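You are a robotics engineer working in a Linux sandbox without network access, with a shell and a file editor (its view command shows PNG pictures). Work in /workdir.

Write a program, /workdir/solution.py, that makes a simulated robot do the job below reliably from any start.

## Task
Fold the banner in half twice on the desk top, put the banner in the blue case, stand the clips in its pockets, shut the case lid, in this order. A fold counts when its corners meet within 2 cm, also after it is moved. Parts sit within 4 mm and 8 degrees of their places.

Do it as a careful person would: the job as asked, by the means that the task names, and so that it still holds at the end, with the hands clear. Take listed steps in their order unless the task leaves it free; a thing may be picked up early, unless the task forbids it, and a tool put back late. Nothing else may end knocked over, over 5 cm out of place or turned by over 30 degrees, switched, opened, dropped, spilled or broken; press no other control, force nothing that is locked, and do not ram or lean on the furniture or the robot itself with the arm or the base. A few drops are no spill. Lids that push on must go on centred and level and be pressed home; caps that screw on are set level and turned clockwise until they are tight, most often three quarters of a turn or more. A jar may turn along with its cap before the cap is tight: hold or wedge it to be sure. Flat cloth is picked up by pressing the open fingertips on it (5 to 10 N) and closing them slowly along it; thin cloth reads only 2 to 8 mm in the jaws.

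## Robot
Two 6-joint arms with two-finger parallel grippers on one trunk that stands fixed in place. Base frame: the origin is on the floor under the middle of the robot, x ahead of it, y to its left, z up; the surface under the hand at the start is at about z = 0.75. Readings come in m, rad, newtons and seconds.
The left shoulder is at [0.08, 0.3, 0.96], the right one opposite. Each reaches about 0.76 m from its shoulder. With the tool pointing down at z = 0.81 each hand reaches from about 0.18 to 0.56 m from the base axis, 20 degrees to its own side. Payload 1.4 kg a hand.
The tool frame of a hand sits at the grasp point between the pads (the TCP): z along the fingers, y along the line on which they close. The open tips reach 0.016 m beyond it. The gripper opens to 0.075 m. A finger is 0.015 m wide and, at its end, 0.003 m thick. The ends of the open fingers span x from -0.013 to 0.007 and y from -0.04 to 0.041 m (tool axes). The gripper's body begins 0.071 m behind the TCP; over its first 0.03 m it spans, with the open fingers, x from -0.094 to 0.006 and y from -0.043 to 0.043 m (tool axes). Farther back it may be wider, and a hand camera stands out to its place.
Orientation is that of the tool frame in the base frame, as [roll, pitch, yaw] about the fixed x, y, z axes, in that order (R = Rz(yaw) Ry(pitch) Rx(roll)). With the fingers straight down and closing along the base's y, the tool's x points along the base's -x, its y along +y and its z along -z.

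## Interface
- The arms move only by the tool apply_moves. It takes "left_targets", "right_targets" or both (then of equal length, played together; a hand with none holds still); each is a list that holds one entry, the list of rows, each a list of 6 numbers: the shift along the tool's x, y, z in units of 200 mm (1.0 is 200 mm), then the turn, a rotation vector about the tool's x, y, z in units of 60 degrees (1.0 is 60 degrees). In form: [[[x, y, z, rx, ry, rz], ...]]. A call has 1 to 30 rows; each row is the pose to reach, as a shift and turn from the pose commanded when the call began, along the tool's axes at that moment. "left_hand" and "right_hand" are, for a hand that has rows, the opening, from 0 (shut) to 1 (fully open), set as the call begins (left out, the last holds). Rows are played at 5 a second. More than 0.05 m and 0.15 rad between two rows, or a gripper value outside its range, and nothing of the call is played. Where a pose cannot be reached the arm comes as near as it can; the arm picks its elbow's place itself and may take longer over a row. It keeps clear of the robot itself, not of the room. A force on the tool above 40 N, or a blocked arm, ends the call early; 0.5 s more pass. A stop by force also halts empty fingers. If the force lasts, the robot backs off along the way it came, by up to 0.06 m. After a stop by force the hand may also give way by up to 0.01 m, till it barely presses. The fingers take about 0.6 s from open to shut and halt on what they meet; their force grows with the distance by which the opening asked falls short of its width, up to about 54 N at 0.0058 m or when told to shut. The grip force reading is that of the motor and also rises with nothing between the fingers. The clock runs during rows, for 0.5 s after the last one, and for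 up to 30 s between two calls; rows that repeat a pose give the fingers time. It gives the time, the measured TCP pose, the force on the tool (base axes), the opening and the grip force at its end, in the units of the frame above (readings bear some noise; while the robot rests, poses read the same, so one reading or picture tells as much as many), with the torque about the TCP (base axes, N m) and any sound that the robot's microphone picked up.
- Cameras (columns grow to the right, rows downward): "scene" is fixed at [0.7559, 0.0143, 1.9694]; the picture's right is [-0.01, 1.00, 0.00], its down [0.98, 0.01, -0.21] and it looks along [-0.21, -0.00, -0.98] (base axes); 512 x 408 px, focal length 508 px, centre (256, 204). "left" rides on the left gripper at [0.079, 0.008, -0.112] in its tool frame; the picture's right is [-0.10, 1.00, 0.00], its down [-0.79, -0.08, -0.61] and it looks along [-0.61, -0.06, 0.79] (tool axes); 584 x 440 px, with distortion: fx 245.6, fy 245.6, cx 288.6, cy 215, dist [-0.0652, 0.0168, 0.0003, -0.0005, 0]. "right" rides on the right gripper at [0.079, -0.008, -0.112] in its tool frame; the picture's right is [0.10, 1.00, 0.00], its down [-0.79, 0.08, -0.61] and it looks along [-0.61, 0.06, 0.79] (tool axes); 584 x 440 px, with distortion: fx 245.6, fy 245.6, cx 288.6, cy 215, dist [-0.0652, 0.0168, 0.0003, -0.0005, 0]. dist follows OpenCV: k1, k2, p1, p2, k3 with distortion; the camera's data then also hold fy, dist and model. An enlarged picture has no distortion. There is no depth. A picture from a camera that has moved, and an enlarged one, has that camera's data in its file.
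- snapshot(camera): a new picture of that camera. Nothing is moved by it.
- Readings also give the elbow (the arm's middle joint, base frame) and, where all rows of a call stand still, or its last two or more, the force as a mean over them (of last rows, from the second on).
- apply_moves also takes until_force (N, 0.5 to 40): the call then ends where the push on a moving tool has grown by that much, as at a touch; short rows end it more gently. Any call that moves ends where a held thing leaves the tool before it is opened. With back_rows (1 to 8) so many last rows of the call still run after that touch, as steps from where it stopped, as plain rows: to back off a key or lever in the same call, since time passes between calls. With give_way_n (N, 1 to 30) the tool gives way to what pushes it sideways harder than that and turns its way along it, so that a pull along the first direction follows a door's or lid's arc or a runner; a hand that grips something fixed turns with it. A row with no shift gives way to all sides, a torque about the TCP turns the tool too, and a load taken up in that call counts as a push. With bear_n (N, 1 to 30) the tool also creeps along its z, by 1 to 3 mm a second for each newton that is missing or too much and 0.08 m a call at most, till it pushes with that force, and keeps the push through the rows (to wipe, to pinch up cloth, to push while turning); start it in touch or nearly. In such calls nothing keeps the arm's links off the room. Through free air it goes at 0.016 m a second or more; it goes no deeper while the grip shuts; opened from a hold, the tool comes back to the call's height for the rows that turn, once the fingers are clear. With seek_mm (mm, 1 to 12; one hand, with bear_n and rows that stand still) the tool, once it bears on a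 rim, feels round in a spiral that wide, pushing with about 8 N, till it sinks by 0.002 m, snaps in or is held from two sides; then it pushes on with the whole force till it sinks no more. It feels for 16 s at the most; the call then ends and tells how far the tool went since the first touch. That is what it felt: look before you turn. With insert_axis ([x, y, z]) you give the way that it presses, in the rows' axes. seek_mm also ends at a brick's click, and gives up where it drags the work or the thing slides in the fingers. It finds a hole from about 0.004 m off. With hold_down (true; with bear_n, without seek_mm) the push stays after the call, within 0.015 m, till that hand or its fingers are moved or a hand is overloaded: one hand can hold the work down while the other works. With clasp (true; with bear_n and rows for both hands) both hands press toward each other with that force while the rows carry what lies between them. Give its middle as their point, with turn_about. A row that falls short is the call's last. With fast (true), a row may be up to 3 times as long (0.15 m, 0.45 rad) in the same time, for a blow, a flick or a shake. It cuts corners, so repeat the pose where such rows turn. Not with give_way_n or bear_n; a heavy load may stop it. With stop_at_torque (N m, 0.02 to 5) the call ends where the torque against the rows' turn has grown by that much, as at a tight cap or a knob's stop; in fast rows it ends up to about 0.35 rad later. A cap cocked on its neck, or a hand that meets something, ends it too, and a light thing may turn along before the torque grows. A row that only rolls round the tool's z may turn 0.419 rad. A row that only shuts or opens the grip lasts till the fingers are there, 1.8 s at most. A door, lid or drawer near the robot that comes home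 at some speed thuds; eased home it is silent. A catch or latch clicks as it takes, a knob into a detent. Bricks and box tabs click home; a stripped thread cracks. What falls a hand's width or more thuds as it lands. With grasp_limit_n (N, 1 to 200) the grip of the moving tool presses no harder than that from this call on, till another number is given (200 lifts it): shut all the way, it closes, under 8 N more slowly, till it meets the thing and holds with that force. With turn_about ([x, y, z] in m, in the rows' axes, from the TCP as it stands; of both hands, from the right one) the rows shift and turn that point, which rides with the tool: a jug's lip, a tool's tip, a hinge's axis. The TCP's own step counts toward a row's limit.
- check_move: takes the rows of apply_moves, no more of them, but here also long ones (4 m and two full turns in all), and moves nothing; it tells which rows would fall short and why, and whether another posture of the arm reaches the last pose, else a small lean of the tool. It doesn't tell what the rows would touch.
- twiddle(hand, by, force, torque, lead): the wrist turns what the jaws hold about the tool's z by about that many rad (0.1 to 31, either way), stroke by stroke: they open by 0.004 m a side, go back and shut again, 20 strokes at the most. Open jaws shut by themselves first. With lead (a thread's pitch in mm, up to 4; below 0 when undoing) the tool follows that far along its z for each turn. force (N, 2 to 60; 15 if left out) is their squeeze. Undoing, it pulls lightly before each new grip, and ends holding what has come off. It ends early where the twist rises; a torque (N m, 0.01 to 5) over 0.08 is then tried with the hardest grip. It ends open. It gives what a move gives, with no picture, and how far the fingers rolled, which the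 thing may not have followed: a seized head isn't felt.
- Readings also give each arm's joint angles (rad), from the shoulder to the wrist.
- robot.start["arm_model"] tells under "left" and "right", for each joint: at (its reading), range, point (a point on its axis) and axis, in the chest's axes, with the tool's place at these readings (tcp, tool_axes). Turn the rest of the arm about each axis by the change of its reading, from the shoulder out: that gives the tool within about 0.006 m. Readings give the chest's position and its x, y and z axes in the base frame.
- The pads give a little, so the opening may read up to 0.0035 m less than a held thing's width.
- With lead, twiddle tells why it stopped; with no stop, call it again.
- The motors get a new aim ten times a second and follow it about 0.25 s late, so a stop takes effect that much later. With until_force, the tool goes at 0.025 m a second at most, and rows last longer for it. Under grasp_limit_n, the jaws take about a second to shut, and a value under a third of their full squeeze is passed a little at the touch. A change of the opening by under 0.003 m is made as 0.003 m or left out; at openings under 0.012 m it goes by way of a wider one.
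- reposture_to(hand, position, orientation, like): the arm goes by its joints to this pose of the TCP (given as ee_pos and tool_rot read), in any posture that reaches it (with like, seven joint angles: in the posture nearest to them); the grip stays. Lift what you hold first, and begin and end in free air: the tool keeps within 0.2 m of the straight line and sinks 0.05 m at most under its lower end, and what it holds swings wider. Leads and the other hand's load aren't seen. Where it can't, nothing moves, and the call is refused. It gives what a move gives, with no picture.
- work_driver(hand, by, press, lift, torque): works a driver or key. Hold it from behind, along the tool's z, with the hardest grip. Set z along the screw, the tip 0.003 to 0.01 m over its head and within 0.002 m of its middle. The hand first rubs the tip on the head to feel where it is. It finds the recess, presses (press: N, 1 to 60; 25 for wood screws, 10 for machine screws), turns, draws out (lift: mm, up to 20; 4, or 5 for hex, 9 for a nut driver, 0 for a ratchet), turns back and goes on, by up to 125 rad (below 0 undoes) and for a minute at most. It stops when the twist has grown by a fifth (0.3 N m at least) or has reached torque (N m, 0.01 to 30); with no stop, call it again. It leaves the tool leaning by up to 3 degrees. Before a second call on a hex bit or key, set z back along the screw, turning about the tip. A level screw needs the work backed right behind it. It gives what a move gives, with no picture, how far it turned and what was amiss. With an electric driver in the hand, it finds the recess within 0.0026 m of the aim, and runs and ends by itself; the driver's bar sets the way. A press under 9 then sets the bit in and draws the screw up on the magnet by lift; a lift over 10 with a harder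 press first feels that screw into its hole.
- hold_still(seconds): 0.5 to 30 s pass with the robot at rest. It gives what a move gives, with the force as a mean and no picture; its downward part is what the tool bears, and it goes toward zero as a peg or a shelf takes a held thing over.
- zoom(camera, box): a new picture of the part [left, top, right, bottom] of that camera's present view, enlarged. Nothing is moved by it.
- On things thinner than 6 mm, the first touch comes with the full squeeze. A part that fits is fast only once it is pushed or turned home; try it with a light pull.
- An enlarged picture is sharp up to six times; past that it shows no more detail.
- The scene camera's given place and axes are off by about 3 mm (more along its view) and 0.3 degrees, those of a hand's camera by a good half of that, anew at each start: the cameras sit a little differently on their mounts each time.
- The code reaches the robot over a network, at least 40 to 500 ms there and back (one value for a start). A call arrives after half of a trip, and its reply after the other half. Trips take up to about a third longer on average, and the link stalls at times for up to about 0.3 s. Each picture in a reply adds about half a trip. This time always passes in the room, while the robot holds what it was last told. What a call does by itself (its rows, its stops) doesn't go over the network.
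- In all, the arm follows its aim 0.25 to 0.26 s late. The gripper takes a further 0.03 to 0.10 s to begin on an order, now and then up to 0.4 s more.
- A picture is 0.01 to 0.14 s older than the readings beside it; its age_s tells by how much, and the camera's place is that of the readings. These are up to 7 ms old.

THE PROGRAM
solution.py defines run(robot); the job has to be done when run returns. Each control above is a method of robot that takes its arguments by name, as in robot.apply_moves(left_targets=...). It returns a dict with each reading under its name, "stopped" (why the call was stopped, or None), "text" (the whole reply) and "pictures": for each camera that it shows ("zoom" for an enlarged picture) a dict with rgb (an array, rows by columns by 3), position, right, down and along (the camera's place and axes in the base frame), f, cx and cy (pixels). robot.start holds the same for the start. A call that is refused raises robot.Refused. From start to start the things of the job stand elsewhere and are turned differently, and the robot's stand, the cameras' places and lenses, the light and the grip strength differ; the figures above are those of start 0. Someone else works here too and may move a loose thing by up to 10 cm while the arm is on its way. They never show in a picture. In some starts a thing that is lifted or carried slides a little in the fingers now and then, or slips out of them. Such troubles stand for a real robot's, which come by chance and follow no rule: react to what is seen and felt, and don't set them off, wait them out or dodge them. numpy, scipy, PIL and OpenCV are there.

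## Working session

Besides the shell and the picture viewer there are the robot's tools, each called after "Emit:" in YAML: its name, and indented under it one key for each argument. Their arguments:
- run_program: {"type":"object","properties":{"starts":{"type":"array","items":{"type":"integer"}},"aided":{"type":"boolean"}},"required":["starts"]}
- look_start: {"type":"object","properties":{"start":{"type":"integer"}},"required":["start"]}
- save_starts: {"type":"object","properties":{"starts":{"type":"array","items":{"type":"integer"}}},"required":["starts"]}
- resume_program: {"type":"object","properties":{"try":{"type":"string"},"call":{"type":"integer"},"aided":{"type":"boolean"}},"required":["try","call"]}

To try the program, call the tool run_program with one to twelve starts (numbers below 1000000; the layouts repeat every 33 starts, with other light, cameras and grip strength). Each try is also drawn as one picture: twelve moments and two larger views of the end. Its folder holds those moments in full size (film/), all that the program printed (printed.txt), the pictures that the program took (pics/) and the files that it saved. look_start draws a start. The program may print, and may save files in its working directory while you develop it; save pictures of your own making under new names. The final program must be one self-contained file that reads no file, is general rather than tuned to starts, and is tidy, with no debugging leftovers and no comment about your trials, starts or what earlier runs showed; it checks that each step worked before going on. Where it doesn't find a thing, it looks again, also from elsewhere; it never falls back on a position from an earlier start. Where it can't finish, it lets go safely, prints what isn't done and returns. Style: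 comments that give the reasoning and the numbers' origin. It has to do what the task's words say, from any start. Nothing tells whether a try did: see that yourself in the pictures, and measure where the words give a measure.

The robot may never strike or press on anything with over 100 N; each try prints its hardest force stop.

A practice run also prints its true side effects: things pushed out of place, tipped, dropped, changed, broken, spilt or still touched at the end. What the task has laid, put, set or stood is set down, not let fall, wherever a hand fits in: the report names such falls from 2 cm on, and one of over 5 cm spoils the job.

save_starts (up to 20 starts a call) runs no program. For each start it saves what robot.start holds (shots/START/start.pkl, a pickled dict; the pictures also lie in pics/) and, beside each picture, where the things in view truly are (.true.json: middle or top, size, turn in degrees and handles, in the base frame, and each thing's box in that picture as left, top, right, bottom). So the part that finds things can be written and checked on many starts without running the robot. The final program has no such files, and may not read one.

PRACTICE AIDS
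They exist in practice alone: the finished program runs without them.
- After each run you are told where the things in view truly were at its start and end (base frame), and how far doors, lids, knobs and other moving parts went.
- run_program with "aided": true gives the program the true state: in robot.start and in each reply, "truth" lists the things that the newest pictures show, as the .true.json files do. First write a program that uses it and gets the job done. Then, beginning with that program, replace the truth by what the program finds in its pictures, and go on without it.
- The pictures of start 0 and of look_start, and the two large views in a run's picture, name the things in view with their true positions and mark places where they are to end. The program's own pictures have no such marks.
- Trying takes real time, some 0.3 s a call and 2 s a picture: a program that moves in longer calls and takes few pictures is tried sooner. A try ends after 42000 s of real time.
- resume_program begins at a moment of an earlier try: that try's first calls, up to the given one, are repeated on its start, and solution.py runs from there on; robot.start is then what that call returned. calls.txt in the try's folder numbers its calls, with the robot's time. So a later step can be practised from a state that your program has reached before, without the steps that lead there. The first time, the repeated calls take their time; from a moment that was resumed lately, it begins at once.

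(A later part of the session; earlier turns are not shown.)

```bash
cd /workdir; cat src/50_cloth.py src/60_fold.py
```

```text
# ---------------------------------------------------------------------------------------------
# Handling cloth
# ---------------------------------------------------------------------------------------------

PINCH_DEPTH = 0.02  # the arm gives about 0.4 N for each millimetre, so this presses with some 8 N
LAYER = 0.002  # the height of the cloth as it lies
# The jaws read up to 1 mm on nothing, about 2 mm on a pleat of one layer, 3 mm on one of two, and 12 mm if its top is flat.
PINCHED, TWO_LAYERS, WEDGED = 0.0011, 0.0025, 0.007
GATHERED = 0.036  # the banner bends no finer than every 21 mm, so a pleat takes up 42 mm; this leaves its foot a little open
NIP_HEIGHT = 0.0065  # of the fingertips over the flat cloth while they take a pleat that stands: well clear of the one, low on the other
SWING = 0.115  # of a shake: about the longest row that the arm takes
HANG_BACK = 0.065  # the banner hangs this far before the place to which its lower edge is drawn
# Kinds of pinch: the angle from a tip's inward direction at which the fingers best close, how far off that they may be,
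# and what a radian off costs. Closing along an edge raises a pleat, which runs in from that edge as a fold does.
ROUGH = (0.0, 1.4, 1.0)
SPIKE = (np.pi / 2, 1.6, 1.5)
PLEAT = (np.pi / 2, 0.25, 5.0)
MIDDLE = (np.pi / 2, 0.1, 0.0)
PLEAT_INSET = 0.016  # the fingers' middle keeps this far inside an edge along which they close
# Openings: a small pinch takes no other layer of a heap along, a larger one more surely raises a loop from flat cloth.
ON_HEAP, ON_TIP, ON_FLAT = 0.04, 0.048, 0.06


class Pinch:
    """A way for a hand to pinch the cloth at a tip of its outline.

    One fingertip stands on the cloth, the other on the desk just outside it. The hand follows inward as they close,
    so the first stays where it is and the second pushes all layers up between them.
    Closing across a tip, the hand stays where it is.
    """

    def __init__(self, hand, tip, yaw, tilt, opening):
        self.hand, self.tip, self.yaw, self.tilt, self.opening = hand, tip, yaw, tilt, opening
        closing = across(heading(yaw))
        self.closing = closing if closing @ tip.inward >= 0 else -closing
        straight = self.closing @ tip.inward
        self.scoop = min(1.0, np.sqrt(2) * straight) if straight > 0.25 else 0.0
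        aside = min(PLEAT_INSET / np.sin(tip.angle / 2), 0.024) * (tip.inward - straight * self.closing)
        # The outer finger starts 7 mm outside the edge that it pushes.
        self.inset = self.scoop * (opening / 2 - 0.007) * self.closing + aside
        self.sweep = self.scoop * opening / 2 * self.closing
        self.cost = 0.0
        self.shift, self.depth = np.zeros(2), 0.0  # how far aside and down the hand aims while it presses
        self.floor = 0.0  # the height that its fingertips read meanwhile
        self.stroke = GATHERED  # by how much the pressing fingers shut to raise a pleat

    @property
    def anchor(self):
        """The place on the cloth that the fingertips hold."""
        return self.tip.place + self.inset + self.sweep

    def keep_behind(self, edge):
        """Move in so that no finger goes over the desk's edge, where it would catch. Returns by how much."""
        short = max(0.0, edge + 0.015 + abs(self.closing[0]) * self.opening / 2 - self.tip.place[0] - self.inset[0])
        self.inset = self.inset + [short, 0]
        return short

    def pose(self, rise, shift=(0, 0), shut=0.0):
        """The pose with the fingertips this far above the desk, once the fingers have shut by that share."""
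        # The inner fingertip stands higher by a layer, so that the outer one stays on the desk.
        lean = self.scoop * LAYER / max(self.opening * (1 - shut), 0.02)
        axes = turn(np.append(-across(self.closing), 0) * lean) @ tool(self.yaw, self.tilt)
        return at(self.tip.place + self.inset + shift + shut * self.sweep, rise) - TIP * axes[:, 2], axes


class Grasp:
    """Both hands holding the banner: their axes in a lane along x, how far left of its middle each is, the cloth's drop."""

    def __init__(self, axes, lefts, drop):
        self.axes, self.lefts, self.drop = axes, lefts, drop

    @classmethod
    def of(cls, pinches, drop):
        """The grasp that keeps these pinches as they are to the cloth."""
        end = Lane.behind([p.tip for p in pinches])
        return cls({p.hand: tool(p.yaw - end.slant, p.tilt) for p in pinches},
                   {p.hand: (p.anchor - end.origin) @ end.left - 0.001 * SIDE[p.hand] for p in pinches}, drop)

    @property
    def span(self):
        return self.lefts["left"] - self.lefts["right"]

    def spanning(self, span):
        return Grasp(self.axes, {hand: left + SIDE[hand] * (span - self.span) / 2 for hand, left in self.lefts.items()}, self.drop)

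    def turned(self, slant, lean):
        return {hand: yawed(slant) @ turn([0, lean, 0]) @ axes for hand, axes in self.axes.items()}

    def poses(self, lane, ahead, height, lean=0.0):
        """The hands' poses at a station: this far along a lane and above the desk, the wrists leaning ahead by so much."""
        return both_at({hand: at(lane.point(ahead, left), height) for hand, left in self.lefts.items()}, self.turned(lane.slant, lean))


class ClothPlanner(Crew):
    """Chooses pinches and lanes that the arms can manage. Costs count roughly in radians of awkwardness."""

    def pinch_choices(self, hand, tip, opening, kind=None):
        """The pinches that the arm can make at a tip, best first. A narrow tip is simply taken between the fingers."""
        best, leeway, price = kind or (ROUGH if tip.angle > np.radians(50) else SPIKE)
        out, choices = outward(hand, tip.place), []
        askews = [askew for askew in np.arange(-7, 9) * np.pi / 16 if abs(abs(askew) - best) < leeway]
        for askew, side in product(askews, (-1, 1)):
            yaw, off = out + wrap(bearing(tip.inward) + askew + side * np.pi / 2 - out), abs(askew) - best
            for tilt in (0, 0.15, 0.3, 0.45, 0.6, 0.75, -0.2, -0.4) if abs(yaw - out) < JOINT_HIGH[5] else ():
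                pinch = Pinch(hand, tip, yaw, tilt, opening)
                pinch.cost = price * abs(off) + 0.2 * abs(yaw - out) + 2 * abs(tilt) + 40 * pinch.keep_behind(self.edge)
                if self.can_make(pinch):
                    choices.append(pinch)
        return sorted(choices, key=lambda pinch: pinch.cost)

    def can_make(self, pinch):
        hand, down = pinch.hand, pinch.pose(0)
        return (all(joint_room(hand, *pose) > 0.08 for pose in (pinch.pose(-0.015, shut=1), pinch.pose(0.04), down))
                and off_trunk(hand, pinch.pose(-PINCH_DEPTH)) > TRUNK_ROOM - 0.005 and self.case.clearance(hand, down) > 0.01
                and off_desk(hand, down) > 0.008
                and min(self.case.clearance(hand, pose, walls=False) for pose in (down, pinch.pose(0.1))) > 0.03)

    def pairs(self, tips, *how):
        """The two hands' pinches at these tips that leave room between the arms, best first, one for each pair of yaws."""
        choices, yaws = [self.pinch_choices(hand, tip, *how) for hand, tip in zip(HANDS, tips)], set()
        for pair in sorted(product(*choices), key=pinching_cost)[:1500]:
            if (pair[0].yaw, pair[1].yaw) not in yaws and all(
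                    between_arms({p.hand: p.pose(rise, shut=shut) for p in pair}) > ARM_ROOM for rise, shut in ((0, 1), (0.05, 0))):
                yaws.add((pair[0].yaw, pair[1].yaw))
                yield pair

    def best_pair(self, ends, *how):
        """The best pinches at any of these pairs of tips, or None."""
        return min((pair for tips in ends for pair in islice(self.pairs(tips, *how), 1)), key=pinching_cost, default=None)

    def lanes(self, widths, depth, slants, backs=(0.06,)):
        """Lanes between the case and the row of clips for a cloth with this near and far width and this depth.

        It stays behind the desk's edge by one of backs, and as far from the robot's beam, which the hands' cameras would meet.
        """
        beside, lanes = self.case.place[1] + CASE_HALF, []
        for slant, back in product(slants, backs):
            spots = np.array([Lane([0, 0], slant).point(ahead, side * width / 2) for ahead, width in zip((0, depth), widths) for side in (1, -1)])
            for apart in np.arange(0.025, max(0.59 - np.ptp(spots[:, 1]), 0.05), 0.03):
                origin = [max(self.edge, 0.23) + back, beside + apart] - spots.min(0)
                lanes.append(Lane(origin, slant, 12 * max(0.0, 0.08 - apart) + 0.2 * abs(slant)))
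        return sorted(lanes, key=lambda lane: lane.cost)

    def strain(self, grasp, lane, ahead, height, lean=0.0):
        """What a station costs: much where room is lacking, and a little where the hands have to leave the grasp's axes."""
        poses = grasp.poses(lane, ahead, height, lean)
        lacks, bent = [ARM_ROOM - between_arms(poses)], 0.0
        for hand, axes in grasp.turned(lane.slant, lean).items():
            pose = poses[hand]
            lacks += [TRUNK_ROOM - off_trunk(hand, pose), 0.012 - off_desk(hand, pose), 0.1 * (0.05 - joint_room(hand, *pose)),
                      0.03 - self.case.clearance(hand, pose, walls=False), 0.015 - self.case.clearance(hand, pose)]
            bent += norm(turn_between(pose[1], axes))
        return 200 * np.maximum(lacks, 0).sum() + bent * (1.5 if height < 0.03 else 0.2)

    def best_lane(self, grasp, lanes, stations, onward, least=np.inf):
        """The cheapest lane, or None if none costs under least, and its cost.

        For a lane, stations gives those on the way to it, and onward the cost of the next step there.
        """
        best = None
        for lane in lanes:
            cost = lane.cost
            for station in stations(lane):
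                cost += self.strain(grasp, *station) if cost < least else 0
            cost += onward(lane) if cost < least else 0
            if cost < least:
                best, least = lane, cost
        return best, least


def pinching_cost(pinches):
    return sum(pinch.cost for pinch in pinches) if pinches else 10.0


class ClothHands(ClothPlanner):
    """The moves that spreading, folding and stowing have in common."""

    def holds(self, hand, least=0.0004):
        """Whether the jaws are shut on cloth; a pinch may have crept down to its last layer."""
        return least < self.arms.gap(hand) < 0.025

    def look(self):
        self.park()
        views = map(self.eyes.banner, chain([None], self.other_views()))
        view = next((view for view in views if view.found), None)
        if view is None:
            raise Trouble("the banner is not to be seen on the desk")
        dbg_view(view, self)
        return view

    def hover(self, pinches):
        """Bring the opened fingers over the places of these pinches. Returns whether they got there."""
        return not self.travel({p.hand: p.pose(0.04) for p in pinches}, {p.hand: p.opening for p in pinches}, 0.12, wait=1)

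    def pinch(self, pinch):
        """Make this pinch; if it comes up empty or wedged, it is made once more, larger. Returns whether it holds."""
        arms, hand = self.arms, pinch.hand
        if not self.hover([pinch]):
            return False
        stopped = self.press_and_close(pinch)
        if not (stopped or PINCHED < arms.gap(hand) < WEDGED):
            vars(pinch).update(vars(Pinch(hand, pinch.tip, pinch.yaw, pinch.tilt, min(pinch.opening + 0.015, FULL_GAP))))
            pinch.inset = pinch.inset + 0.012 * pinch.tip.inward
            pinch.keep_behind(self.edge)
            arms.grip({hand: pinch.opening})
            arms.go(hand, pinch.pose(0.04), speed=0.1, wait=1)
            self.press_and_close(pinch)
        return self.holds(hand, PINCHED)

    def press(self, pinches):
        """Press the fingertips down from just above. Returns why it was stopped, if it was."""
        arms = self.arms
        stopped = arms.follow({p.hand: [p.pose(0.014)] for p in pinches}, 0.1, wait=1)
        for p in pinches:
            # Going on the same way, the joints keep the same lag, so what is off here can be taken out on the way down.
            lag = p.pose(0.014)[0] - arms.pose(p.hand)[0]
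            p.shift, p.depth = lag[:2], PINCH_DEPTH - min(lag[2], 0)
        # Any faster, the touch itself can read as 40 N.
        return stopped or arms.follow({p.hand: [p.pose(-p.depth, p.shift)] for p in pinches}, 0.04)

    def gather(self, pinches, shares):
        """Press the fingertips down and shut them in steps, by these shares. Returns why it was stopped, if it was."""
        stopped = self.press(pinches)
        dbg_pinch(self, pinches, 'press')
        for share in () if stopped else shares:
            stopped = self.arms.play({p.hand: [p.pose(-p.depth, p.shift, share)] for p in pinches},
                                     {p.hand: p.opening * (1 - share) for p in pinches}, grasp_limit_n=30)
            stopped = None if stopped and LOST in stopped else stopped
            if stopped:
                break
        dbg_pinch(self, pinches, 'shut')
        return stopped

    def press_and_close(self, pinch):
        """From just above: press, shut the fingers and lift a little. Returns why it was stopped, if it was."""
        stopped = self.gather([pinch], (1 / 3, 2 / 3, 1))
        self.arms.go(pinch.hand, pinch.pose(0.025, shut=1), gap=0, speed=0.12, wait=1, despite=FALSE_ALARMS + (LOST,))
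        dbg_pinch(self, [pinch], 'up')
        return stopped

    def pleat(self, pinches):
        """Raise a pleat in flat cloth at each of these pinches and take it. Returns whether all hands hold one.

        Pressing fingers that shut all the way would push its sides over each other, and one would end up the longer.
        So they gather only as much as stands up well, rise off the flat cloth and take it by its sides.
        """
        if not self.hover(pinches) or self.gather(pinches, np.array([0.5, 1]) * pinches[0].stroke / pinches[0].opening):
            return False
        for p in pinches:
            # The pleat stands between the fingers, wherever these have drifted to.
            off = self.arms.pose(p.hand)[0] - p.pose(0)[0]
            p.inset, p.sweep, p.floor = p.inset + off[:2], np.zeros(2), off[2]
        return self.nip(pinches)

    def nip(self, pinches):
        """Shut the fingers on the pleats that stand between them; where one is missed, once more and lower."""
        arms, empty = self.arms, pinches
        for height in (NIP_HEIGHT, NIP_HEIGHT / 3):
            gaps = {p.hand: p.opening - p.stroke for p in empty}
            arms.follow({p.hand: [p.pose(p.floor + height)] for p in empty}, 0.06, gaps, despite=FALSE_ALARMS + (LOST,))
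            arms.settle(gaps, 0.002, 3)
            dbg_nip(self, empty, 'risen')
            arms.grip(dict.fromkeys(gaps, 0.0), despite=(LOST,))
            dbg_nip(self, empty, 'nipped')
            empty = [p for p in empty if not self.holds(p.hand, PINCHED)]
< truncated lines 266-369 >
...(self.axes[2, 1]) + 0.007 * abs(self.axes[2, 0])
        return at(self.ridge.point(self.ahead - back), height + corner) - TIP * self.axes[:, 2], self.axes


class Folder(Spreader):
    """Each fold: pinch a pleat at both ends of its line and lift it, so that the halves hang down alike, then lay them down.

    The corners are never gripped: they hang free and trail side by side.
    """

    def drawing_up(self, grasp, lane):
        """Stations that let the hanging halves down before the desk's edge, draw them up over it and round into a lane.

        Set down on the desk's top instead, the lower half's edge would often be tucked under.
        """
        drop, inside = grasp.drop, np.sign(lane.slant) * (grasp.span / 2 + PLEAT_INSET)
        pivot = lane.point(-OVERDRAW, inside)
        slants = np.linspace(0, lane.slant, 1 + int(np.ceil(abs(lane.slant) / 0.3)))
        arc = [Lane(pivot - inside * across(heading(slant)), slant) for slant in slants]
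        brink = self.edge - arc[0].origin[0]
        # Where the gap before the desk is narrow, the hands lean away from the robot's beam and stay above it.
        lean = 10 * max(0.0, BEAM_X + 0.045 - self.edge + self.overhang)
        over = [(brink - self.overhang, drop + 0.04, lean), (brink - self.overhang, max(drop - 0.04, BEAM_HEIGHT if lean else 0), lean),
                (brink - 0.3 * self.overhang, drop - 0.04, lean), (brink + 0.3 * drop, drop - 0.045)]
        # The heights follow the curve in which a dragged cloth hangs.
        down = [(0.82 * drop - OVERDRAW / 2, 0.42 * drop), (drop - 0.012, 0.025), (drop, 0.012)]
        return ([(arc[0], *station) for station in over] + [(way, 0.58 * drop, 0.68 * drop) for way in arc]
                + [(lane, *station) for station in down])

    def best_fold_lane(self, grasp, lanes, onward, least=np.inf):
        def hardest(lane):
            stations = self.drawing_up(grasp, lane)
            return stations[-1], stations[-3], stations[-4]

        return self.best_lane(grasp, lanes, hardest, onward, least)

    def lay_folded(self, grasp, lane):
        """Lift the pleat that both hands hold and lay the halves down in the lane. Returns whether they held on."""
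        arms, stations = self.arms, self.drawing_up(grasp, lane)
        # Up on the spot at first, so that neither half is rolled over on the desk.
        spot = self.hands_lane()
        if not (self.hang(grasp, Lane(spot.origin, 0.3 * spot.slant), 0, 0.8 * grasp.drop, 0.12)
                and self.hang(grasp, *stations[0][:3]) and self.carry([arms.aim], wait=5)):
            return False
        dbg_halves(self, 'still', stations[0][0])
        return self.carry([grasp.poses(*station) for station in stations[1:]], 0.1)

    def fold_once(self, sheet):
        """Long side onto long side. Returns the strip if the corners meet, else None."""
        best, least = None, np.inf
        lanes = self.lanes((LONG, LONG), SHORT / 2, [0.0], (0.035, 0.06, 0.09, 0.12))
        for pinches in islice(self.pairs(sheet.on_sides(SHORT / 2), ON_FLAT, PLEAT), 8):
            grasp = Grasp.of(pinches, SHORT / 2 - PLEAT_HEIGHT)
            lane, cost = self.best_fold_lane(grasp, lanes, self.ease_of_folding_again, least - pinching_cost(pinches))
            if lane:
                best, least = (pinches, grasp, lane), cost + pinching_cost(pinches)
        log('plan', best and ([(mm(p.tip.place), round(np.degrees(p.yaw)), p.tilt) for p in best[0]], mm(best[2].origin)), round(least, 1))
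        if best is None:
            return None
        pinches, grasp, lane = best
        laid = self.pleat(pinches) and self.lay_folded(grasp, lane)
        if laid:
            dbg_halves(self, 'down', lane)
            self.release(dict.fromkeys(HANDS, lane.ahead), 0.04)
        self.let_go()
        strip = laid and self.measure()
        dbg_fold(self, 1, strip, LONG, SHORT / 2, STRIP_APART)
        return strip if strip and strip.is_neat(LONG, SHORT / 2, STRIP_APART) else None

    def ways_astride(self, hand, ridge, ahead, opening, tilts, leans):
        """Those that the arm can make, best first."""
        def is_possible(pose):
            return (joint_room(hand, *pose) > 0.08 and off_trunk(hand, pose) > TRUNK_ROOM and off_desk(hand, pose) > 0.008
                    and self.case.clearance(hand, pose, walls=False) > 0.03)

        ways = [Astride(hand, ridge, ahead, opening, tilt, lean) for tilt, lean in product(tilts, leans)]
        return sorted((way for way in ways if is_possible(way.pose(NIP_HEIGHT, 1)) and is_possible(way.pose(0.035))), key=lambda way: way.cost)

    def cross_pleat(self, middle, depth, edge, gathered=0.0):
        """The left hand's best pinch at an edge of a strip with this midline, where so much is gathered already; or None."""
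        inset, opening, stroke = CROSS_PLEATS[edge]
        gathered = np.clip(gathered, 0, stroke - 0.004)
        tip = middle.ends(depth)[edge]
        tip.place = tip.place + (inset - PLEAT_INSET) * tip.inward
        pinch = next((p for p in self.pinch_choices("left", tip, opening - gathered, MIDDLE) if abs(p.yaw) < 1), None)
        if pinch:
            pinch.stroke = stroke - gathered
        return pinch

    def ridge_grips(self, ridge, depth):
        """The right and the left hand's best ways to take the two ends of a ridge, or None."""
        rights = [(right, arm_spheres("right", right.pose(NIP_HEIGHT, 1)))
                  for right in self.ways_astride("right", ridge, RIDGE_INSETS["right"], RIDGE_OPENING, LEANS, LEANS[:5])]
        lefts = [(left, [arm_spheres("left", left.pose(*stage)) for stage in ((NIP_HEIGHT, 1), (0.03, 0), (0.09, 0))])
                 for left in self.ways_astride("left", ridge, depth - RIDGE_INSETS["left"], RIDGE_OPENING, (-0.3, -0.15, 0, 0.15), LEANS)]
        pairs = [(right, left) for (right, holding), (left, coming) in product(rights, lefts)
                 if all(between_spheres(holding, stage) > ARM_ROOM for stage in coming)]
        return min(pairs, key=pinching_cost, default=None)

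    @lru_cache(None)
    def ease_of_folding_again(self, lane):
        """What it costs to raise a ridge and to take it, where the strip comes to lie within a centimetre of a lane."""
        costs = []
        for off in (-0.01, 0.01):
            middle = Lane(lane.origin + off, 0.0)
            pleats = [self.cross_pleat(middle, SHORT / 2, edge) for edge in CROSS_PLEATS]
            grips = all(pleats) and self.ridge_grips(middle, SHORT / 2)
            costs.append(pinching_cost(grips and (*pleats, *grips)))
        return np.mean(costs)

    def raise_ridge(self, strip, widths):
        """Raise a ridge of both layers right across a strip that had these widths. Returns the strip as it is then, or None.

        A pleat at the crease draws the halves in, which leaves a hump of both layers at the open side, half as large.
        A second pleat there makes that steep. Pushed together without fingers beside it, it would get a flat top.
        """
        for edge in (CREASE, OPEN_SIDE):
            pleat = self.cross_pleat(*strip.midline(), edge, (widths - strip.widths())[edge])
            held = pleat and self.pleat([pleat])
            if held:
                self.release({"left": np.zeros(2)}, 0.04)
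            self.let_go()
            strip = held and self.measure()
            dbg_ridge(self, edge, strip, widths)
            if not strip:
                return None
        # The outline shows whether the lower layer has come along, and whether the ridge is a double one.
        gathered = widths - strip.widths()
        return strip if gathered[OPEN_SIDE] > 0.025 and gathered.max() < 0.054 else None

    def flatten(self):
        """Draw a ridge out again by sliding the strip's ends apart. Returns the strip if its corners still meet, else None."""
        strip = self.measure()
        tips = [Tip.side(tip.place + 0.03 * tip.inward, tip.inward) for tip in strip.on_sides(0.065)]
        presses = self.best_pair([tips], FULL_GAP, PLEAT)
        if presses and self.hover(presses) and not self.press(presses):
            # The soft arms lag by half of this while the fingers slide.
            self.arms.follow({p.hand: [p.pose(-p.depth, p.shift + 0.05 * SIDE[p.hand] * strip.left)] for p in presses}, 0.05, wait=2)
        strip = self.measure()
        dbg_fold(self, 1, strip, LONG, SHORT / 2, STRIP_APART); log('FLATTENED', mm(strip.widths()), mm(strip.apart(LONG, SHORT / 2)))
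        return strip if strip.apart(LONG, SHORT / 2) < PACKET_APART and strip.widths().min() > LONG - 0.025 else None

    def take_ridge(self, astride):
        """Shut the fingers on the ridge just above the flat cloth: pressing, they would slide the upper layer over the lower."""
        arms, hand = self.arms, astride.hand
        if self.travel({hand: astride.pose(0.035)}, {hand: astride.opening}, 0.11, wait=1):
            return False
        arms.settle([hand], 0.003, 2)
        dbg_hover(self, hand); log('   hover', hand[0], mm(arms.pose(hand)[0] - arms.aim[hand][0]))
        # The desk is felt for, as the hand's height is known to no better than a centimetre.
        for height in np.arange(0.014, -0.03, -0.005):
            if arms.go(hand, astride.pose(height), speed=0.1):
                return False
            lag = arms.pose(hand)[0][2] - arms.aim[hand][0][2]
            if lag > 0.007:
                break
        astride.floor, astride.height = height + lag, height + lag + NIP_HEIGHT
        return self.shut_on(astride)

    def shut_on(self, astride):
        """Returns whether the fingers have the ridge between them."""
        arms, hand = self.arms, astride.hand
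        for _ in range(2):
            arms.go(hand, astride.pose(astride.height), gap=astride.opening, speed=0.05)
            arms.settle([hand], 0.0015, 3)
            dbg_hover(self, hand); log('   risen', mm(astride.height), mm(arms.pose(hand)[0] - arms.aim[hand][0]))
            for shut in np.linspace(0, 1, 1 + int(np.ceil(astride.opening / 0.021)))[1:]:
                arms.play({hand: [astride.pose(astride.height, shut)]}, {hand: (1 - shut) * astride.opening}, wait=int(shut == 1),
                          grasp_limit_n=30, despite=(LOST,))
                if shut < 1:
                    arms.settle([hand], 0.0025, 2)
            dbg_hover(self, hand); log('   shut', mm(arms.pose(hand)[0] - arms.aim[hand][0]), arms.gap(hand), dbg_light(self, [hand]))
            if self.holds(hand, PINCHED):
                return arms.gap(hand) < WEDGED
            dbg_keel(self, 'miss', astride.ridge)
            astride.height -= 0.004
        return False

    def crease_grip(self, grasp, lane):
        """The right hand's best way to stand astride the middle of the packet's crease, tilted to pass the lid; or None."""
        crease = Lane(lane.point(grasp.drop, grasp.lefts["right"] - RIDGE_INSETS["right"]), lane.slant + np.pi / 2)
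        return next(iter(self.ways_astride("right", crease, SHORT / 4, SLIDING_GAP, LEANS[3:], LEANS[:4])), None)

    def ease_of_stowing(self, grasp, lane):
        """What it costs to take the packet by its crease and to steer it into the case, where it lies in a lane."""
        grip = self.crease_grip(grasp, lane)
        aside = lane.point(grasp.drop)[0] - self.case.place[0] - BAY_X
        return grip.cost + 2 * abs(lane.slant + np.pi / 2) + 5 * abs(aside) if grip else np.inf

    def slide_along(self, grip, lane):
        """Let go of the packet, the right hand staying astride its crease and moving to the middle. Returns whether it got there.

        The crease then still stands upright and can be taken with all its layers. Once it has fallen over, any pinch shifts them.
        """
        arms = self.arms
        self.release({"left": lane.ahead}, 0.04)
        self.park(["left"])
        start = grip.pose(grip.height, back=grip.ahead - RIDGE_INSETS["right"])
        if arms.go("right", start, speed=0.06) or arms.grip({"right": SLIDING_GAP}, wait=2, despite=(LOST,)):
            return False
        dbg_hover(self, 'right'); dbg_spread(self, 'opened', lane)
        return not arms.go("right", grip.pose(grip.height), speed=0.04, wait=2)

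    def lies_square(self, lane):
        """Whether the packet's trailing end, which the hand leaves in view, is little wider than one layer."""
        low, high = lane.origin - 0.17, lane.origin + 0.17
        view = BannerView(self.eyes.desk(low, high), low, high)
        if not view.found:
            return False
        aheads = view.line @ lane.ahead
        end = view.line[aheads < aheads.min() + 0.08]
        width = min(np.ptp(end @ across(heading(lane.slant + off))) for off in np.arange(-0.2, 0.21, 0.02))
        dbg_view(view, self); dbg_spread(self, 'FOLD2 ' + mm(width), lane)
        return width < SHORT / 2 + PACKET_APART

    def lay_packet(self, right, left):
        """Lay the strip down folded by the ridge that the hands hold. Returns the right hand's stance at the crease, or None."""
        tilt = max(right.tilt, 0.45)
        axes = {"left": tool(np.pi / 2, min(left.tilt, tilt - 0.75)), "right": tool(np.pi / 2, tilt)}
        grasp = Grasp(axes, dict.fromkeys(HANDS, 0.0), LONG / 2 - PLEAT_HEIGHT).spanning(left.ahead - right.ahead)
        lanes = self.lanes((SHORT / 2, SHORT / 2), LONG / 2, np.arange(-1.5, -0.5, 0.15), (0.04, 0.07, 0.1))
        lane, cost = self.best_fold_lane(grasp, lanes, lambda lane: self.ease_of_stowing(grasp, lane))
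        log('plan', mm(right.ridge.point(right.ahead)), [(round(float(k.tilt), 2), round(float(k.lean), 2)) for k in (left, right)], lane and (mm(lane.origin), round(float(lane.slant), 2)), round(cost, 1))
        if lane and self.lay_folded(grasp, lane):
            dbg_halves(self, 'down', lane)
            grip = self.crease_grip(grasp, lane)
            grip.height = right.floor + NIP_HEIGHT - LAYER / 2
            if self.slide_along(grip, lane) and self.lies_square(lane):
                return grip
        self.let_go()
        return None

    def fold_again(self, strip):
        """One end of the strip onto the other. If the corners meet, returns the right hand's stance at the crease, else None.

        From above, the fingers would catch only the upper layer at the open side. So the pleat is begun at the crease,
        where the layers are one, and stands right across before the hands take it.
        """
        widths = strip.widths()
        for _ in range(3):
            ridged = self.raise_ridge(strip, widths)
            grips = ridged and self.ridge_grips(*ridged.midline())
            # The robot may reckon the left elbow nearer to the right wrist than it is, and hold it back.
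            if grips and self.take_ridge(grips[0]) and any(map(self.take_ridge, (grips[1], grips[1].leaning(0.2)))):
                return self.lay_packet(*grips)
            self.let_go()
            strip = self.flatten()
            if not strip:
                break
        return None
```

```bash
cd /workdir; sed -n 262,333p src/50_cloth.py; sed -n 1,45p src/60_fold.py
```

```text
            dbg_nip(self, empty, 'risen')
            arms.grip(dict.fromkeys(gaps, 0.0), despite=(LOST,))
            dbg_nip(self, empty, 'nipped')
            empty = [p for p in empty if not self.holds(p.hand, PINCHED)]
            if not empty:
                return all(arms.gap(p.hand) < WEDGED for p in pinches)
        return False

    def release(self, ways, opening=0.06):
        """Open the fingers, each hand going its way meanwhile so that the pinched loop can unroll there, and lift them."""
        arms, starts = self.arms, dict(self.arms.aim)
        for share in (0.5, 1):
            # Where the closing line slopes, the hand rises by what the lower finger would sink.
            shifts = {hand: share * opening / 2 * np.append(way, abs(starts[hand][1][2, 1])) for hand, way in ways.items()}
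            arms.play({hand: [within_reach(hand, (starts[hand][0] + shift, starts[hand][1]), ELBOW_BENT)] for hand, shift in shifts.items()},
                      dict.fromkeys(ways, share * opening), despite=FALSE_ALARMS + (LOST,))
        arms.follow({hand: [within_reach(hand, raised(arms.aim[hand], 0.05), ELBOW_BENT)] for hand in ways}, 0.1)

    def let_go(self):
        """Set down what the hands hold, in the middle of the free desk if it hangs from them, and draw them back."""
        arms = self.arms
        holding = [hand for hand in HANDS if self.holds(hand)]
        if any(fingertips(arms.pose(hand))[2] > DESK_Z + 0.045 for hand in holding):
            self.park([hand for hand in HANDS if hand not in holding])
            lane = Lane([max(self.edge + 0.1, 0.32), self.case.place[1] + 0.38], 0.0)
            height = max(arms.aim[hand][0][2] for hand in holding) - DESK_Z
            grasp = Grasp(dict.fromkeys(HANDS, POINTING_DOWN), {hand: 0.11 * SIDE[hand] for hand in HANDS}, height)
            path = [grasp.poses(lane, 0.12 * (1 - share), share * height + 0.015) for share in (0.8, 0.4, 0)]
            arms.follow({hand: [poses[hand] for poses in path] for hand in holding}, 0.2)
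        shut = [hand for hand in HANDS if arms.gap(hand) < 0.025 and stride(arms.aim[hand], PARKED[hand]) > 0.01]
        if shut:
            arms.grip(dict.fromkeys(shut, 0.04))
        self.park()

    def carry(self, stations, speed=0.2, **options):
        """Both hands through a list of pairs of poses. Returns whether both still hold."""
        stopped = self.arms.follow({hand: [station[hand] for station in stations] for hand in HANDS}, speed, **options)
        return not stopped and all(map(self.holds, HANDS))

    def span(self):
        return norm(fingertips(self.arms.pose("left")) - fingertips(self.arms.pose("right")))

    def hands_lane(self):
        """The lane that starts midway between the hands, square to the line through them."""
        left, right = (fingertips(self.arms.aim[hand])[:2] for hand in HANDS)
        return Lane((left + right) / 2, wrap(bearing(left - right) - np.pi / 2))

    def hang(self, grasp, lane, ahead, height, speed=0.25):
        """Lift what both hands hold off the desk to a station, turning the pair as they go. Returns whether they hold."""
        starts = [fingertips(self.arms.aim[hand]) for hand in HANDS]
        middle, slant = (starts[0] + starts[1]) / 2, self.hands_lane().slant
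        goal = at(lane.point(ahead, np.mean(list(grasp.lefts.values()))), height)
        spans = [norm((starts[0] - starts[1])[:2]), grasp.span]
        before = {hand: yawed(-slant) @ self.arms.aim[hand][1] for hand in HANDS}
        stations = []
        for share in np.linspace(0, 1, 7)[1:]:
            # The pair turns before it is high, where the forearms would be in each other's way.
            turned = min(1.0, 1.5 * share)
            way = Lane((middle + (goal - middle) * share)[:2], slant + (lane.slant - slant) * turned)
            axes = {hand: turn(turn_between(before[hand], grasp.axes[hand]) * turned) @ before[hand] for hand in HANDS}
            lefts = {hand: SIDE[hand] * np.interp(share, [0, 1], spans) / 2 for hand in HANDS}
            stations.append(Grasp(axes, lefts, 0).poses(way, 0, middle[2] - DESK_Z + (goal[2] - middle[2]) * share**0.8))
        return self.carry(stations, speed)

    def shake(self, swings):
        """Rows to and fro are near the second sway of the hanging cloth: it whips, and layers that cling fall open."""
        rows = {hand: [within_reach(hand, (self.arms.aim[hand][0] + swing * share, self.arms.aim[hand][1]))
                       for share in (1, 0) * 5] for hand, swing in swings.items()}
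        return not self.arms.play(rows, wait=8) and all(map(self.holds, swings))

    def shake_out(self, lane):
        return self.shake({hand: np.append(SWING * lane.ahead - 0.005 * SIDE[hand] * lane.left, -0.02) for hand in HANDS})
# ---------------------------------------------------------------------------------------------
# Folding
# ---------------------------------------------------------------------------------------------

OVERDRAW = 0.03  # the folded banner is drawn on by this much while it is laid down, which pulls it straight
CREASE, OPEN_SIDE = 0, 1  # the strip's far and near edge
# For the pleats there: how far inside the edge the fingers' middle keeps, and their opening and stroke on flat cloth.
# At the crease they have to take both layers and not the upper one alone; at the open side they stand clear of a broad hump.
CROSS_PLEATS = {CREASE: (0.009, ON_FLAT, GATHERED), OPEN_SIDE: (0.018, 0.068, 0.034)}
RIDGE_OPENING = 0.04  # allows for the errors of camera and arm
RIDGE_INSETS = {"left": 0.012, "right": 0.018}  # of the hands' places from the ridge's ends
SLIDING_GAP = 0.018  # loose round the packet's crease, yet too narrow for it to fall over
LEANS = np.arange(0, 0.76, 0.15)
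# Of the 2 cm by which corners may lie apart, so much may show after the first fold and after both.
STRIP_APART, PACKET_APART = 0.01, 0.016


class Astride:
    """A way for a hand to stand astride a ridge of the cloth, this far along the ridge's lane.

    Two hands on one ridge are so near each other that they have to tilt apart along it and to lean to their own sides.
    """

    def __init__(self, hand, ridge, ahead, opening, tilt, lean):
        self.hand, self.ridge, self.ahead, self.opening, self.tilt, self.lean = hand, ridge, ahead, opening, tilt, lean
        self.axes = yawed(ridge.slant) @ turn([-SIDE[hand] * lean, 0, 0]) @ tool(0, tilt)
        # Where the right hand leans, its higher finger may pass over the inner layer.
        self.cost = (8 if hand == "right" else 1) * lean + 0.4 * abs(tilt)
        self.floor, self.height = 0.0, NIP_HEIGHT  # of the flat cloth as this hand feels it, and of the fingertips

    def leaning(self, more):
        return Astride(self.hand, self.ridge, self.ahead, self.opening, self.tilt, self.lean + more)

    def pose(self, height, shut=0.0, back=0.0):
        """The pose with the lowest corner of the fingertips this far above the desk, once they have shut by that share."""
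        corner = (1 - shut) * self.opening / 2 * abs(self.axes[2, 1]) + 0.007 * abs(self.axes[2, 0])
        return at(self.ridge.point(self.ahead - back), height + corner) - TIP * self.axes[:, 2], self.axes


class Folder(Spreader):
    """Each fold: pinch a pleat at both ends of its line and lift it, so that the halves hang down alike, then lay them down.

    The corners are never gripped: they hang free and trail side by side.
    """
```

```bash
cd /workdir; cat src/55_spread.py src/90_run.py
```

```text
# ---------------------------------------------------------------------------------------------
# Spreading the banner out
# ---------------------------------------------------------------------------------------------

DIAGONAL = np.hypot(LONG, SHORT)
GRIP_INSET = 0.02  # a pinched corner is held about this far in
DROPS = {LONG: SHORT - GRIP_INSET, DIAGONAL: LONG * SHORT / DIAGONAL}
APEX_ASIDE = (LONG**2 - SHORT**2) / (2 * DIAGONAL)  # of the free corners from the diagonal's middle
PLEAT_HEIGHT = 0.017  # of the cloth that stands between the fingers
HEM = 0.042  # a pleat this far behind a corner leaves the corner itself free
PATIENCE = 1800  # seconds after which the banner is given up; spreading and folding it once take about 400
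BEAM_X, BEAM_HEIGHT = 0.163, 0.125  # the front of the beam that carries the arms, and how far over the desk a hand clears it


def length_held(span):
    """Which of the banner's lengths is taken to lie between hands that have it taut this far apart."""
    return DIAGONAL if span > LONG - 0.01 else LONG


class Spreader(ClothHands):
    """Opens the heap out: by a corner, then by the diagonal, then by a long side.

    Each time the banner is hung and laid down again, the part that hung lowest trails behind, smooth and easy to take.
    """

    def __init__(self, arms, eyes):
        super().__init__(arms, eyes)
        self.tried = []

    def take_any(self, view):
        """Pinch the tip that is most like a corner. Returns the hand that holds it, or None."""
        def unlikeness(tip):
            return tip.angle - 5 * norm(tip.place - view.middle)

        tips = sorted(view.tips, key=unlikeness)[:4] + [view.tip_toward([-1, side]) for side in (-1, 0, 1)]
        choices = [choice for tip, hand in product(tips, HANDS) for choice in self.pinch_choices(hand, tip, ON_HEAP)[:1]]
        # A tip that has been tried in vain gives way to another.
        pinch = min(choices, default=None, key=lambda choice: unlikeness(choice.tip) + 0.3 * choice.cost + 0.3 * (choice.hand == "right")
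                    + sum(norm(choice.tip.place - place) < 0.03 for place in self.tried))
        if pinch is None:
            raise Trouble("the banner is out of reach")
        self.tried.append(pinch.tip.place)
        return pinch.hand if self.pinch(pinch) else None

    def take_upper(self, view):
        """Pinch the folded banner from above, till the fingers have its upper layer alone. Returns the hand, or None.

        Taken at a tip, it would be held by all layers and stay folded however it hangs.
        """
        room = ndimage.distance_transform_edt(view.mask)
        places, tried = view.chart.points[room > 0.7 * room.max()][::10, :2], [view.middle]
        for thickest in (TWO_LAYERS, TWO_LAYERS, FULL_GAP):
            tried.append(max(places, key=lambda place: min(norm(place - other) for other in tried)))
            # The first fold's crease lies on the far side; a finger that slid away from it would draw the lower layer along.
            tip = Tip.side(tried[-1] - [ON_TIP / 2, 0], heading(0))
            pinch = min((choice for hand in HANDS for choice in self.pinch_choices(hand, tip, ON_TIP)[:1]),
                        key=lambda choice: choice.cost + 0.3 * (choice.hand == "right"), default=None)
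            if pinch and self.pinch(pinch) and self.arms.gap(pinch.hand) < thickest:
                return pinch.hand
            self.let_go()
        return None

    def take_trailing(self, hand, expected, most_unlike):
        """Pinch the corner that trails about there, while the other hand keeps its hold. Returns whether that worked."""
        other = self.arms.aim[OTHER[hand]]

        def unlikeness(tip):
            return 10 * norm(tip.place - expected.place) + abs(wrap(bearing(tip.inward) - bearing(expected.inward))) + max(tip.angle - 1.7, 0)

        def tip_in(view):
            dbg_view(view, self)
            tips = view.tips + [view.tip_toward(-expected.inward)] if view.found else []
            return min((tip for tip in tips if view.seen[tip.index] and unlikeness(tip) < most_unlike), key=unlikeness, default=None)

        self.park([hand])
        tip = tip_in(self.eyes.banner())
        if tip is None:
            # The arm that holds may hide it from the scene camera.
            above = at(np.maximum(expected.place - [0.03, 0], [0.29, -1]), 0.2)
            hovers = [upright(hand, above, outward(hand, above) + twist) for twist in (0, 0.4, -0.4, 0.8, -0.8)]
            hover = max(hovers, key=lambda pose: round(min(between_arms({hand: pose, OTHER[hand]: other}), 2 * ARM_ROOM), 2))
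            if not self.travel({hand: hover}, {hand: FULL_GAP}, 0.12, wait=2):
                tip = tip_in(self.eyes.banner_near(hand, expected.place, LAYER, 0.22))
        if tip is None:
            return False
        log('trailing', hand[0], 'exp', mm(expected.place), 'off', mm(tip.place - expected.place), 'from holder', mm(norm(tip.place - other[0][:2])), round(unlikeness(tip), 1))
        choices = [choice for choice in self.pinch_choices(hand, tip, ON_TIP)[:40] if all(
            between_arms({hand: choice.pose(rise), OTHER[hand]: other}) > ARM_ROOM for rise in (0, 0.1))]
        return bool(choices) and self.pinch(choices[0])

    def take_tail(self, holder):
        """Hung by any point, the banner's lowest point is a corner: lay that down sideways for the other hand to take."""
        arms, way = self.arms, np.array([0.0, SIDE[holder]])
        # Clear of the case, and where one hand can hold it high and the other reach it.
        beside = self.case.place[1]
        y = max(beside + 0.19, -0.13) if holder == "left" else np.clip(beside + 0.4, 0.03, 0.22)
        place = np.array([max(self.edge + 0.12, 0.36), y])

        def station(point, height, lean=0.0):
            # Leaning the way it goes, the hand leaves room over the tail.
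            axes = turn(np.append(across(way), 0) * lean) @ tool(outward(holder, point))
            return fingertips_at(holder, at(point, height), axes)

        midway = (fingertips(arms.aim[holder])[:2] + place + 0.1 * way) / 2
        if arms.go(holder, station(midway, 0.3), station(place, 0.53), speed=0.3, wait=2):
            return False
        if not self.shake({holder: np.append(SWING * way, -0.03)}):
            return False
        dbg_hung(self, 'single', holder)
        path = [station(place + along * way, height, lean) for along, height, lean in ((0.1, 0.42, 0), (0.26, 0.28, 0.3), (0.38, 0.2, 0.6))]
        if arms.go(holder, *path, speed=0.3) or not self.holds(holder):
            return False
        return self.take_trailing(OTHER[holder], Tip.square(place + 0.04 * way, way), 3.2)

    @property
    def overhang(self):
        """How far before the desk's edge the banner is let down."""
        return min((self.edge - BEAM_X) * 0.6, 0.05)

    def hanging_lane(self):
        """Where the banner can hang and be shaken clear of the case and of the robot."""
        return Lane([max(self.edge + 0.07, 0.31), max(self.case.place[1] + 0.39, 0.0)], 0.0)

    def stretch(self, grasp):
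        """Lift the banner with both hands and draw it taut. Returns the grasp as it is then, or None."""
        lane, height = self.hanging_lane(), grasp.drop + 0.06
        if not self.hang(grasp, lane, -HANG_BACK, height):
            return None
        # The arms are soft: where the hands no longer follow, the cloth is taut.
        while grasp.span < DIAGONAL and grasp.span - self.span() < 0.022:
            grasp = grasp.spanning(grasp.span + 0.025)
            if not self.carry([grasp.poses(lane, -HANG_BACK, height)], 0.1):
                return None
        log('taut', mm(self.span() - 0.008)); dbg_hung(self, 'taut')
        return grasp.spanning(self.span() - 0.008)

    def stretch_corners(self, span):
        """The same for hands that hold a corner each and start this far apart."""
        aim = self.arms.aim
        slant = self.hands_lane().slant
        # Hands that point nearly along their arms take least room; a twisted grip does no harm at this stage.
        yaws = {hand: outward(hand, point) + wrap(yaw_of(axes) - outward(hand, point)) for hand, (point, axes) in aim.items()}
        axes = {hand: tool(np.clip(yaws[hand] - slant + 0.4 * SIDE[hand], -0.7, 0.7) - 0.4 * SIDE[hand]) for hand in HANDS}
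        grasp = self.stretch(Grasp(axes, {hand: SIDE[hand] * span / 2 for hand in HANDS}, DROPS[LONG]))
        return grasp and Grasp(axes, grasp.lefts, DROPS[length_held(grasp.span)])

    def leave_to(self, holder):
        """The other hand lets go of the hanging banner."""
        self.arms.grip({OTHER[holder]: 0.05})
        self.park([OTHER[holder]])

    def take_diagonal(self, holder):
        """Each hand in turn takes the lowest corner, till the two hold opposite ones. Returns the grasp, or None."""
        # Good holds on the diagonal measured 0.46 to 0.49 m; in the end a worse one will do.
        for least in (0.45, 0.44, 0.41, 0.0):
            grasp = self.take_tail(holder) and self.stretch_corners(0.33)
            if not grasp or grasp.span > least:
                return grasp
            holder = OTHER[holder]
            self.leave_to(holder)

    @lru_cache(None)
    def ease_when_flat(self, x, y, ahead):
        """What it costs to take the banner this far behind its near edge, which is laid to (x, y) or comes to lie a little beyond."""
        lanes = Lane([x, y], 0.0), Lane([x + 0.02, y + 0.01], 0.07)
        return np.mean([pinching_cost(self.best_pair([lane.sides(ahead, LONG)], ON_FLAT, PLEAT)) for lane in lanes])

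    def plan_lay(self, grasp, next_pinches):
        """The best lane in which to lay the banner down, away from the robot, to be pinched next at these depths."""
        widths = (LONG, LONG) if length_held(grasp.span) == LONG else (0, grasp.span)
        lane, cost = self.best_lane(grasp, self.lanes(widths, grasp.drop, [0.0], (0.035, 0.06, 0.085)), lambda lane: [(lane, grasp.drop, 0.012)],
                                    lambda lane: sum(self.ease_when_flat(*lane.origin, ahead) for ahead in next_pinches))
        log('lane', mm(lane.origin), round(lane.slant, 2), 'cost', round(cost, 1))
        return lane

    def lay(self, grasp, next_pinches):
        """Shake the banner and lay it down. Returns the lane, or None.

        Its lower edge goes down between the robot and the desk and is drawn up over the desk's edge,
        which opens corners that are bent under.
        """
        lane, drop = self.plan_lay(grasp, next_pinches), grasp.drop
        aloft = Lane([self.hanging_lane().origin[0], lane.origin[1]], 0.0)
        if not (self.carry([grasp.poses(aloft, -HANG_BACK, drop + 0.07)]) and self.shake_out(aloft)):
            return None
        dbg_hung(self, 'shaken')
        brink = self.edge - lane.origin[0]
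        gap = brink - self.overhang
        stations = [(gap, drop - 0.08), (brink + 0.05, drop - 0.11), (0.6 * drop, 0.07), (drop - 0.035, 0.03), (drop, 0.012)]
        laid = (self.carry([grasp.poses(lane, gap, drop + 0.04)], 0.12, wait=5)
                and self.carry([grasp.poses(lane, *station) for station in stations], [0.12, 0.12, 0.15, 0.12, 0.08]))
        return lane if laid else None

    def upper_corner(self, lane):
        """For the banner laid down by its diagonal: the hand on whose side the upper layer's free corner lies, and about where.

        Only one face is printed, with a stripe along each short side, so just one of the two layers shows a stripe:
        the upper one if the middle, where they overlap, shows print too.
        """
        view = self.eyes.banner()
        if view.found:
            lane = Lane(lane.point(lane.local(view.line - lane.origin)[:, 0].min()), lane.slant)
        striped = max(HANDS, key=lambda hand: view.printed(lane, (0, 0.1), sorted([0.02 * SIDE[hand], 0.25 * SIDE[hand]])))
        # The middle's share of print measured over 0.16 on the front and under 0.02 on the back.
        hand = striped if view.printed(lane, (0.13, 0.3), (-0.08, 0.08)) > 0.07 else OTHER[striped]
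        dbg_view(view, self); log('upper', hand, 'striped', striped, round(view.printed(lane, (0.13, 0.3), (-0.08, 0.08)), 2))
        return hand, Tip.square(lane.point(0.015, SIDE[hand] * APEX_ASIDE), lane.ahead)

    def open_out(self, holder):
        """Lift what a hand has pinched and lay it down by a long side. A hand that took the lower layer's corner would twist it."""
        grasp = holder and self.take_diagonal(holder)
        for _ in range(3):
            by_side = grasp and length_held(grasp.span) == LONG
            lane = grasp and self.lay(grasp, [HEM] if by_side else [])
            if not lane:
                break
            if by_side:
                self.release(dict.fromkeys(HANDS, 0.6 * lane.ahead), 0.05)
                break
            taker, corner = self.upper_corner(lane)
            self.release({taker: 0.6 * lane.ahead}, 0.05)
            grasp = self.take_trailing(taker, corner, 2.4) and self.stretch_corners(0.27)
            if grasp and grasp.span < SHORT + 0.01:
                self.leave_to(OTHER[taker])
                grasp = self.take_diagonal(OTHER[taker])
        self.let_go()

    def turn_over(self, pinches):
        """Lay the banner down anew by the pleats behind its near corners, so that its far edge trails and is drawn flat.

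        A pinched corner stays creased; these are only turned up in a hem, which falls open when it next hangs.
        """
        grasp = self.stretch(Grasp.of(pinches, SHORT - HEM - PLEAT_HEIGHT))
        lane = grasp and self.lay(grasp, [HEM, SHORT / 2])
        if lane:
            self.release(dict.fromkeys(HANDS, lane.ahead), 0.04)
        self.let_go()
        return bool(lane)

    def measure(self, slant=0.0):
        """The banner as a sheet, from a picture that it fills."""
        line = self.look().line
        low, high = line.min(0) - 0.03, line.max(0) + 0.03
        return Sheet(BannerView(self.eyes.desk(low, high), low, high), slant)

    @staticmethod
    def is_open(sheet):
        """Whether the banner lies in one layer but for its edges, with a long side toward the robot."""
        return (sheet.view.area > 0.55 * LONG * SHORT and -0.06 < sheet.width - LONG < 0.02
                and all(55 < np.degrees(corner.angle) < 130 for corner in sheet.near))

    @staticmethod
    def is_smooth(sheet, most_lack):
        """Whether its near edge has its whole length and two whole corners."""
        return sheet.width > LONG - 0.012 and all(corner.lack < most_lack and 80 < np.degrees(corner.angle) < 103 for corner in sheet.near)

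    def unfold(self):
        """If the banner lies as a strip, take its upper layer by two pleats and turn it over. Returns whether that was done."""
        strip = self.measure()
        is_strip = abs(strip.width - LONG) < 0.07 and np.abs(strip.depths - SHORT / 2).max() < 0.04
        # The fingers keep off the sides, where the lower layer may stick out.
        tips = [Tip.side(tip.place + 0.01 * tip.inward, tip.inward) for tip in strip.on_sides(HEM)] if is_strip else []
        pinches = tips and self.best_pair([tips], ON_FLAT, PLEAT)
        log('UNFOLD', bool(pinches))
        if not pinches:
            return False
        for p in pinches:
            # The far finger stays where it is: it would draw the lower layer along by the crease.
            p.sweep = 0.65 * ON_FLAT * strip.ahead
        self.pleat(pinches)
        holders = [hand for hand in HANDS if PINCHED < self.arms.gap(hand) < TWO_LAYERS]
        if len(holders) == 2:
            return self.turn_over(pinches)
        if holders:
            self.leave_to(holders[0])
            self.open_out(holders[0])
        self.let_go()
        return False

    def spread(self, make_room, folded):
        """Returns the sheet once both long edges in turn have lain smooth toward the robot.

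        A corner that is turned in on top outlasts all turns, but the first fold draws it over the desk's edge.
        So after three turns a smooth near edge will do.
        """
        turns, smooth, self.tried = 0, folded and self.unfold(), []
        while self.arms.state["time"] < PATIENCE:
            make_room()
            sheet = self.measure(); dbg_sheet(self, sheet)
            # Blur takes up to 5 mm off a whole corner; one that is turned in lacks 11 mm or more.
            was_smooth, smooth = smooth, self.is_open(sheet) and self.is_smooth(sheet, 0.007 + 0.001 * turns)
            # A deeper hem would reach the middle, where the fingers pinch next.
            if smooth and (was_smooth or turns > 2) and sheet.depths.min() > SHORT - HEM - 0.02:
                return sheet
            pinches = turns < 6 and self.is_open(sheet) and self.best_pair([sheet.on_sides(HEM)], ON_FLAT, PLEAT)
            log('ROUND', 'turn' if pinches else 'diagonal', smooth if pinches else folded)
            if pinches:
                turned = self.pleat(pinches) and self.turn_over(pinches)
                turns, smooth, folded = turns + 1, smooth and turned, False
                self.let_go()
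            else:
                self.open_out((self.take_upper if folded else self.take_any)(self.look()))
                # Should it not lie open now, the other way of taking it up is tried.
                turns, smooth, folded = 0, False, not folded
        raise Trouble("the banner would not lie or fold neatly")
# ---------------------------------------------------------------------------------------------
# The job
# ---------------------------------------------------------------------------------------------


def get_ready(crew):
    """Clear the scene camera's view, find the case, and learn from it how far off arms and cameras are."""
    arms = crew.arms
    arms.follow({hand: [raised(arms.aim[hand], 0.04), PARKED[hand]] for hand in HANDS}, 0.4)
    crew.locate_case()
    calibrate(crew.eyes)


def run(robot):
    arms = Arms(robot)
    eyes = Eyes(robot, arms)
    cloth, clips, lid = Stower(arms, eyes), ClipHands(arms, eyes), LidHand(arms, eyes)
    steps = [("find the case", lambda: get_ready(cloth)),
             ("fold the banner twice and put it in the case", lambda: cloth.pack(clips.clear_lane)),
             ("stand the clips in the pockets", clips.stand_clips),
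             ("shut the lid", lid.shut_lid)]
    for number, (_, step) in enumerate(steps):
        try:
            step()
        except (Trouble, robot.Refused) as trouble:
            print(f"Stopped, as {trouble}. Not done: " + "; ".join(name for name, _ in steps[number:]) + ".")
            with suppress(Trouble, robot.Refused):
                if eyes.case:
                    cloth.let_go()
            return
    print("The banner is folded and in the case, the clips stand in the pockets, and the lid is shut.")
```

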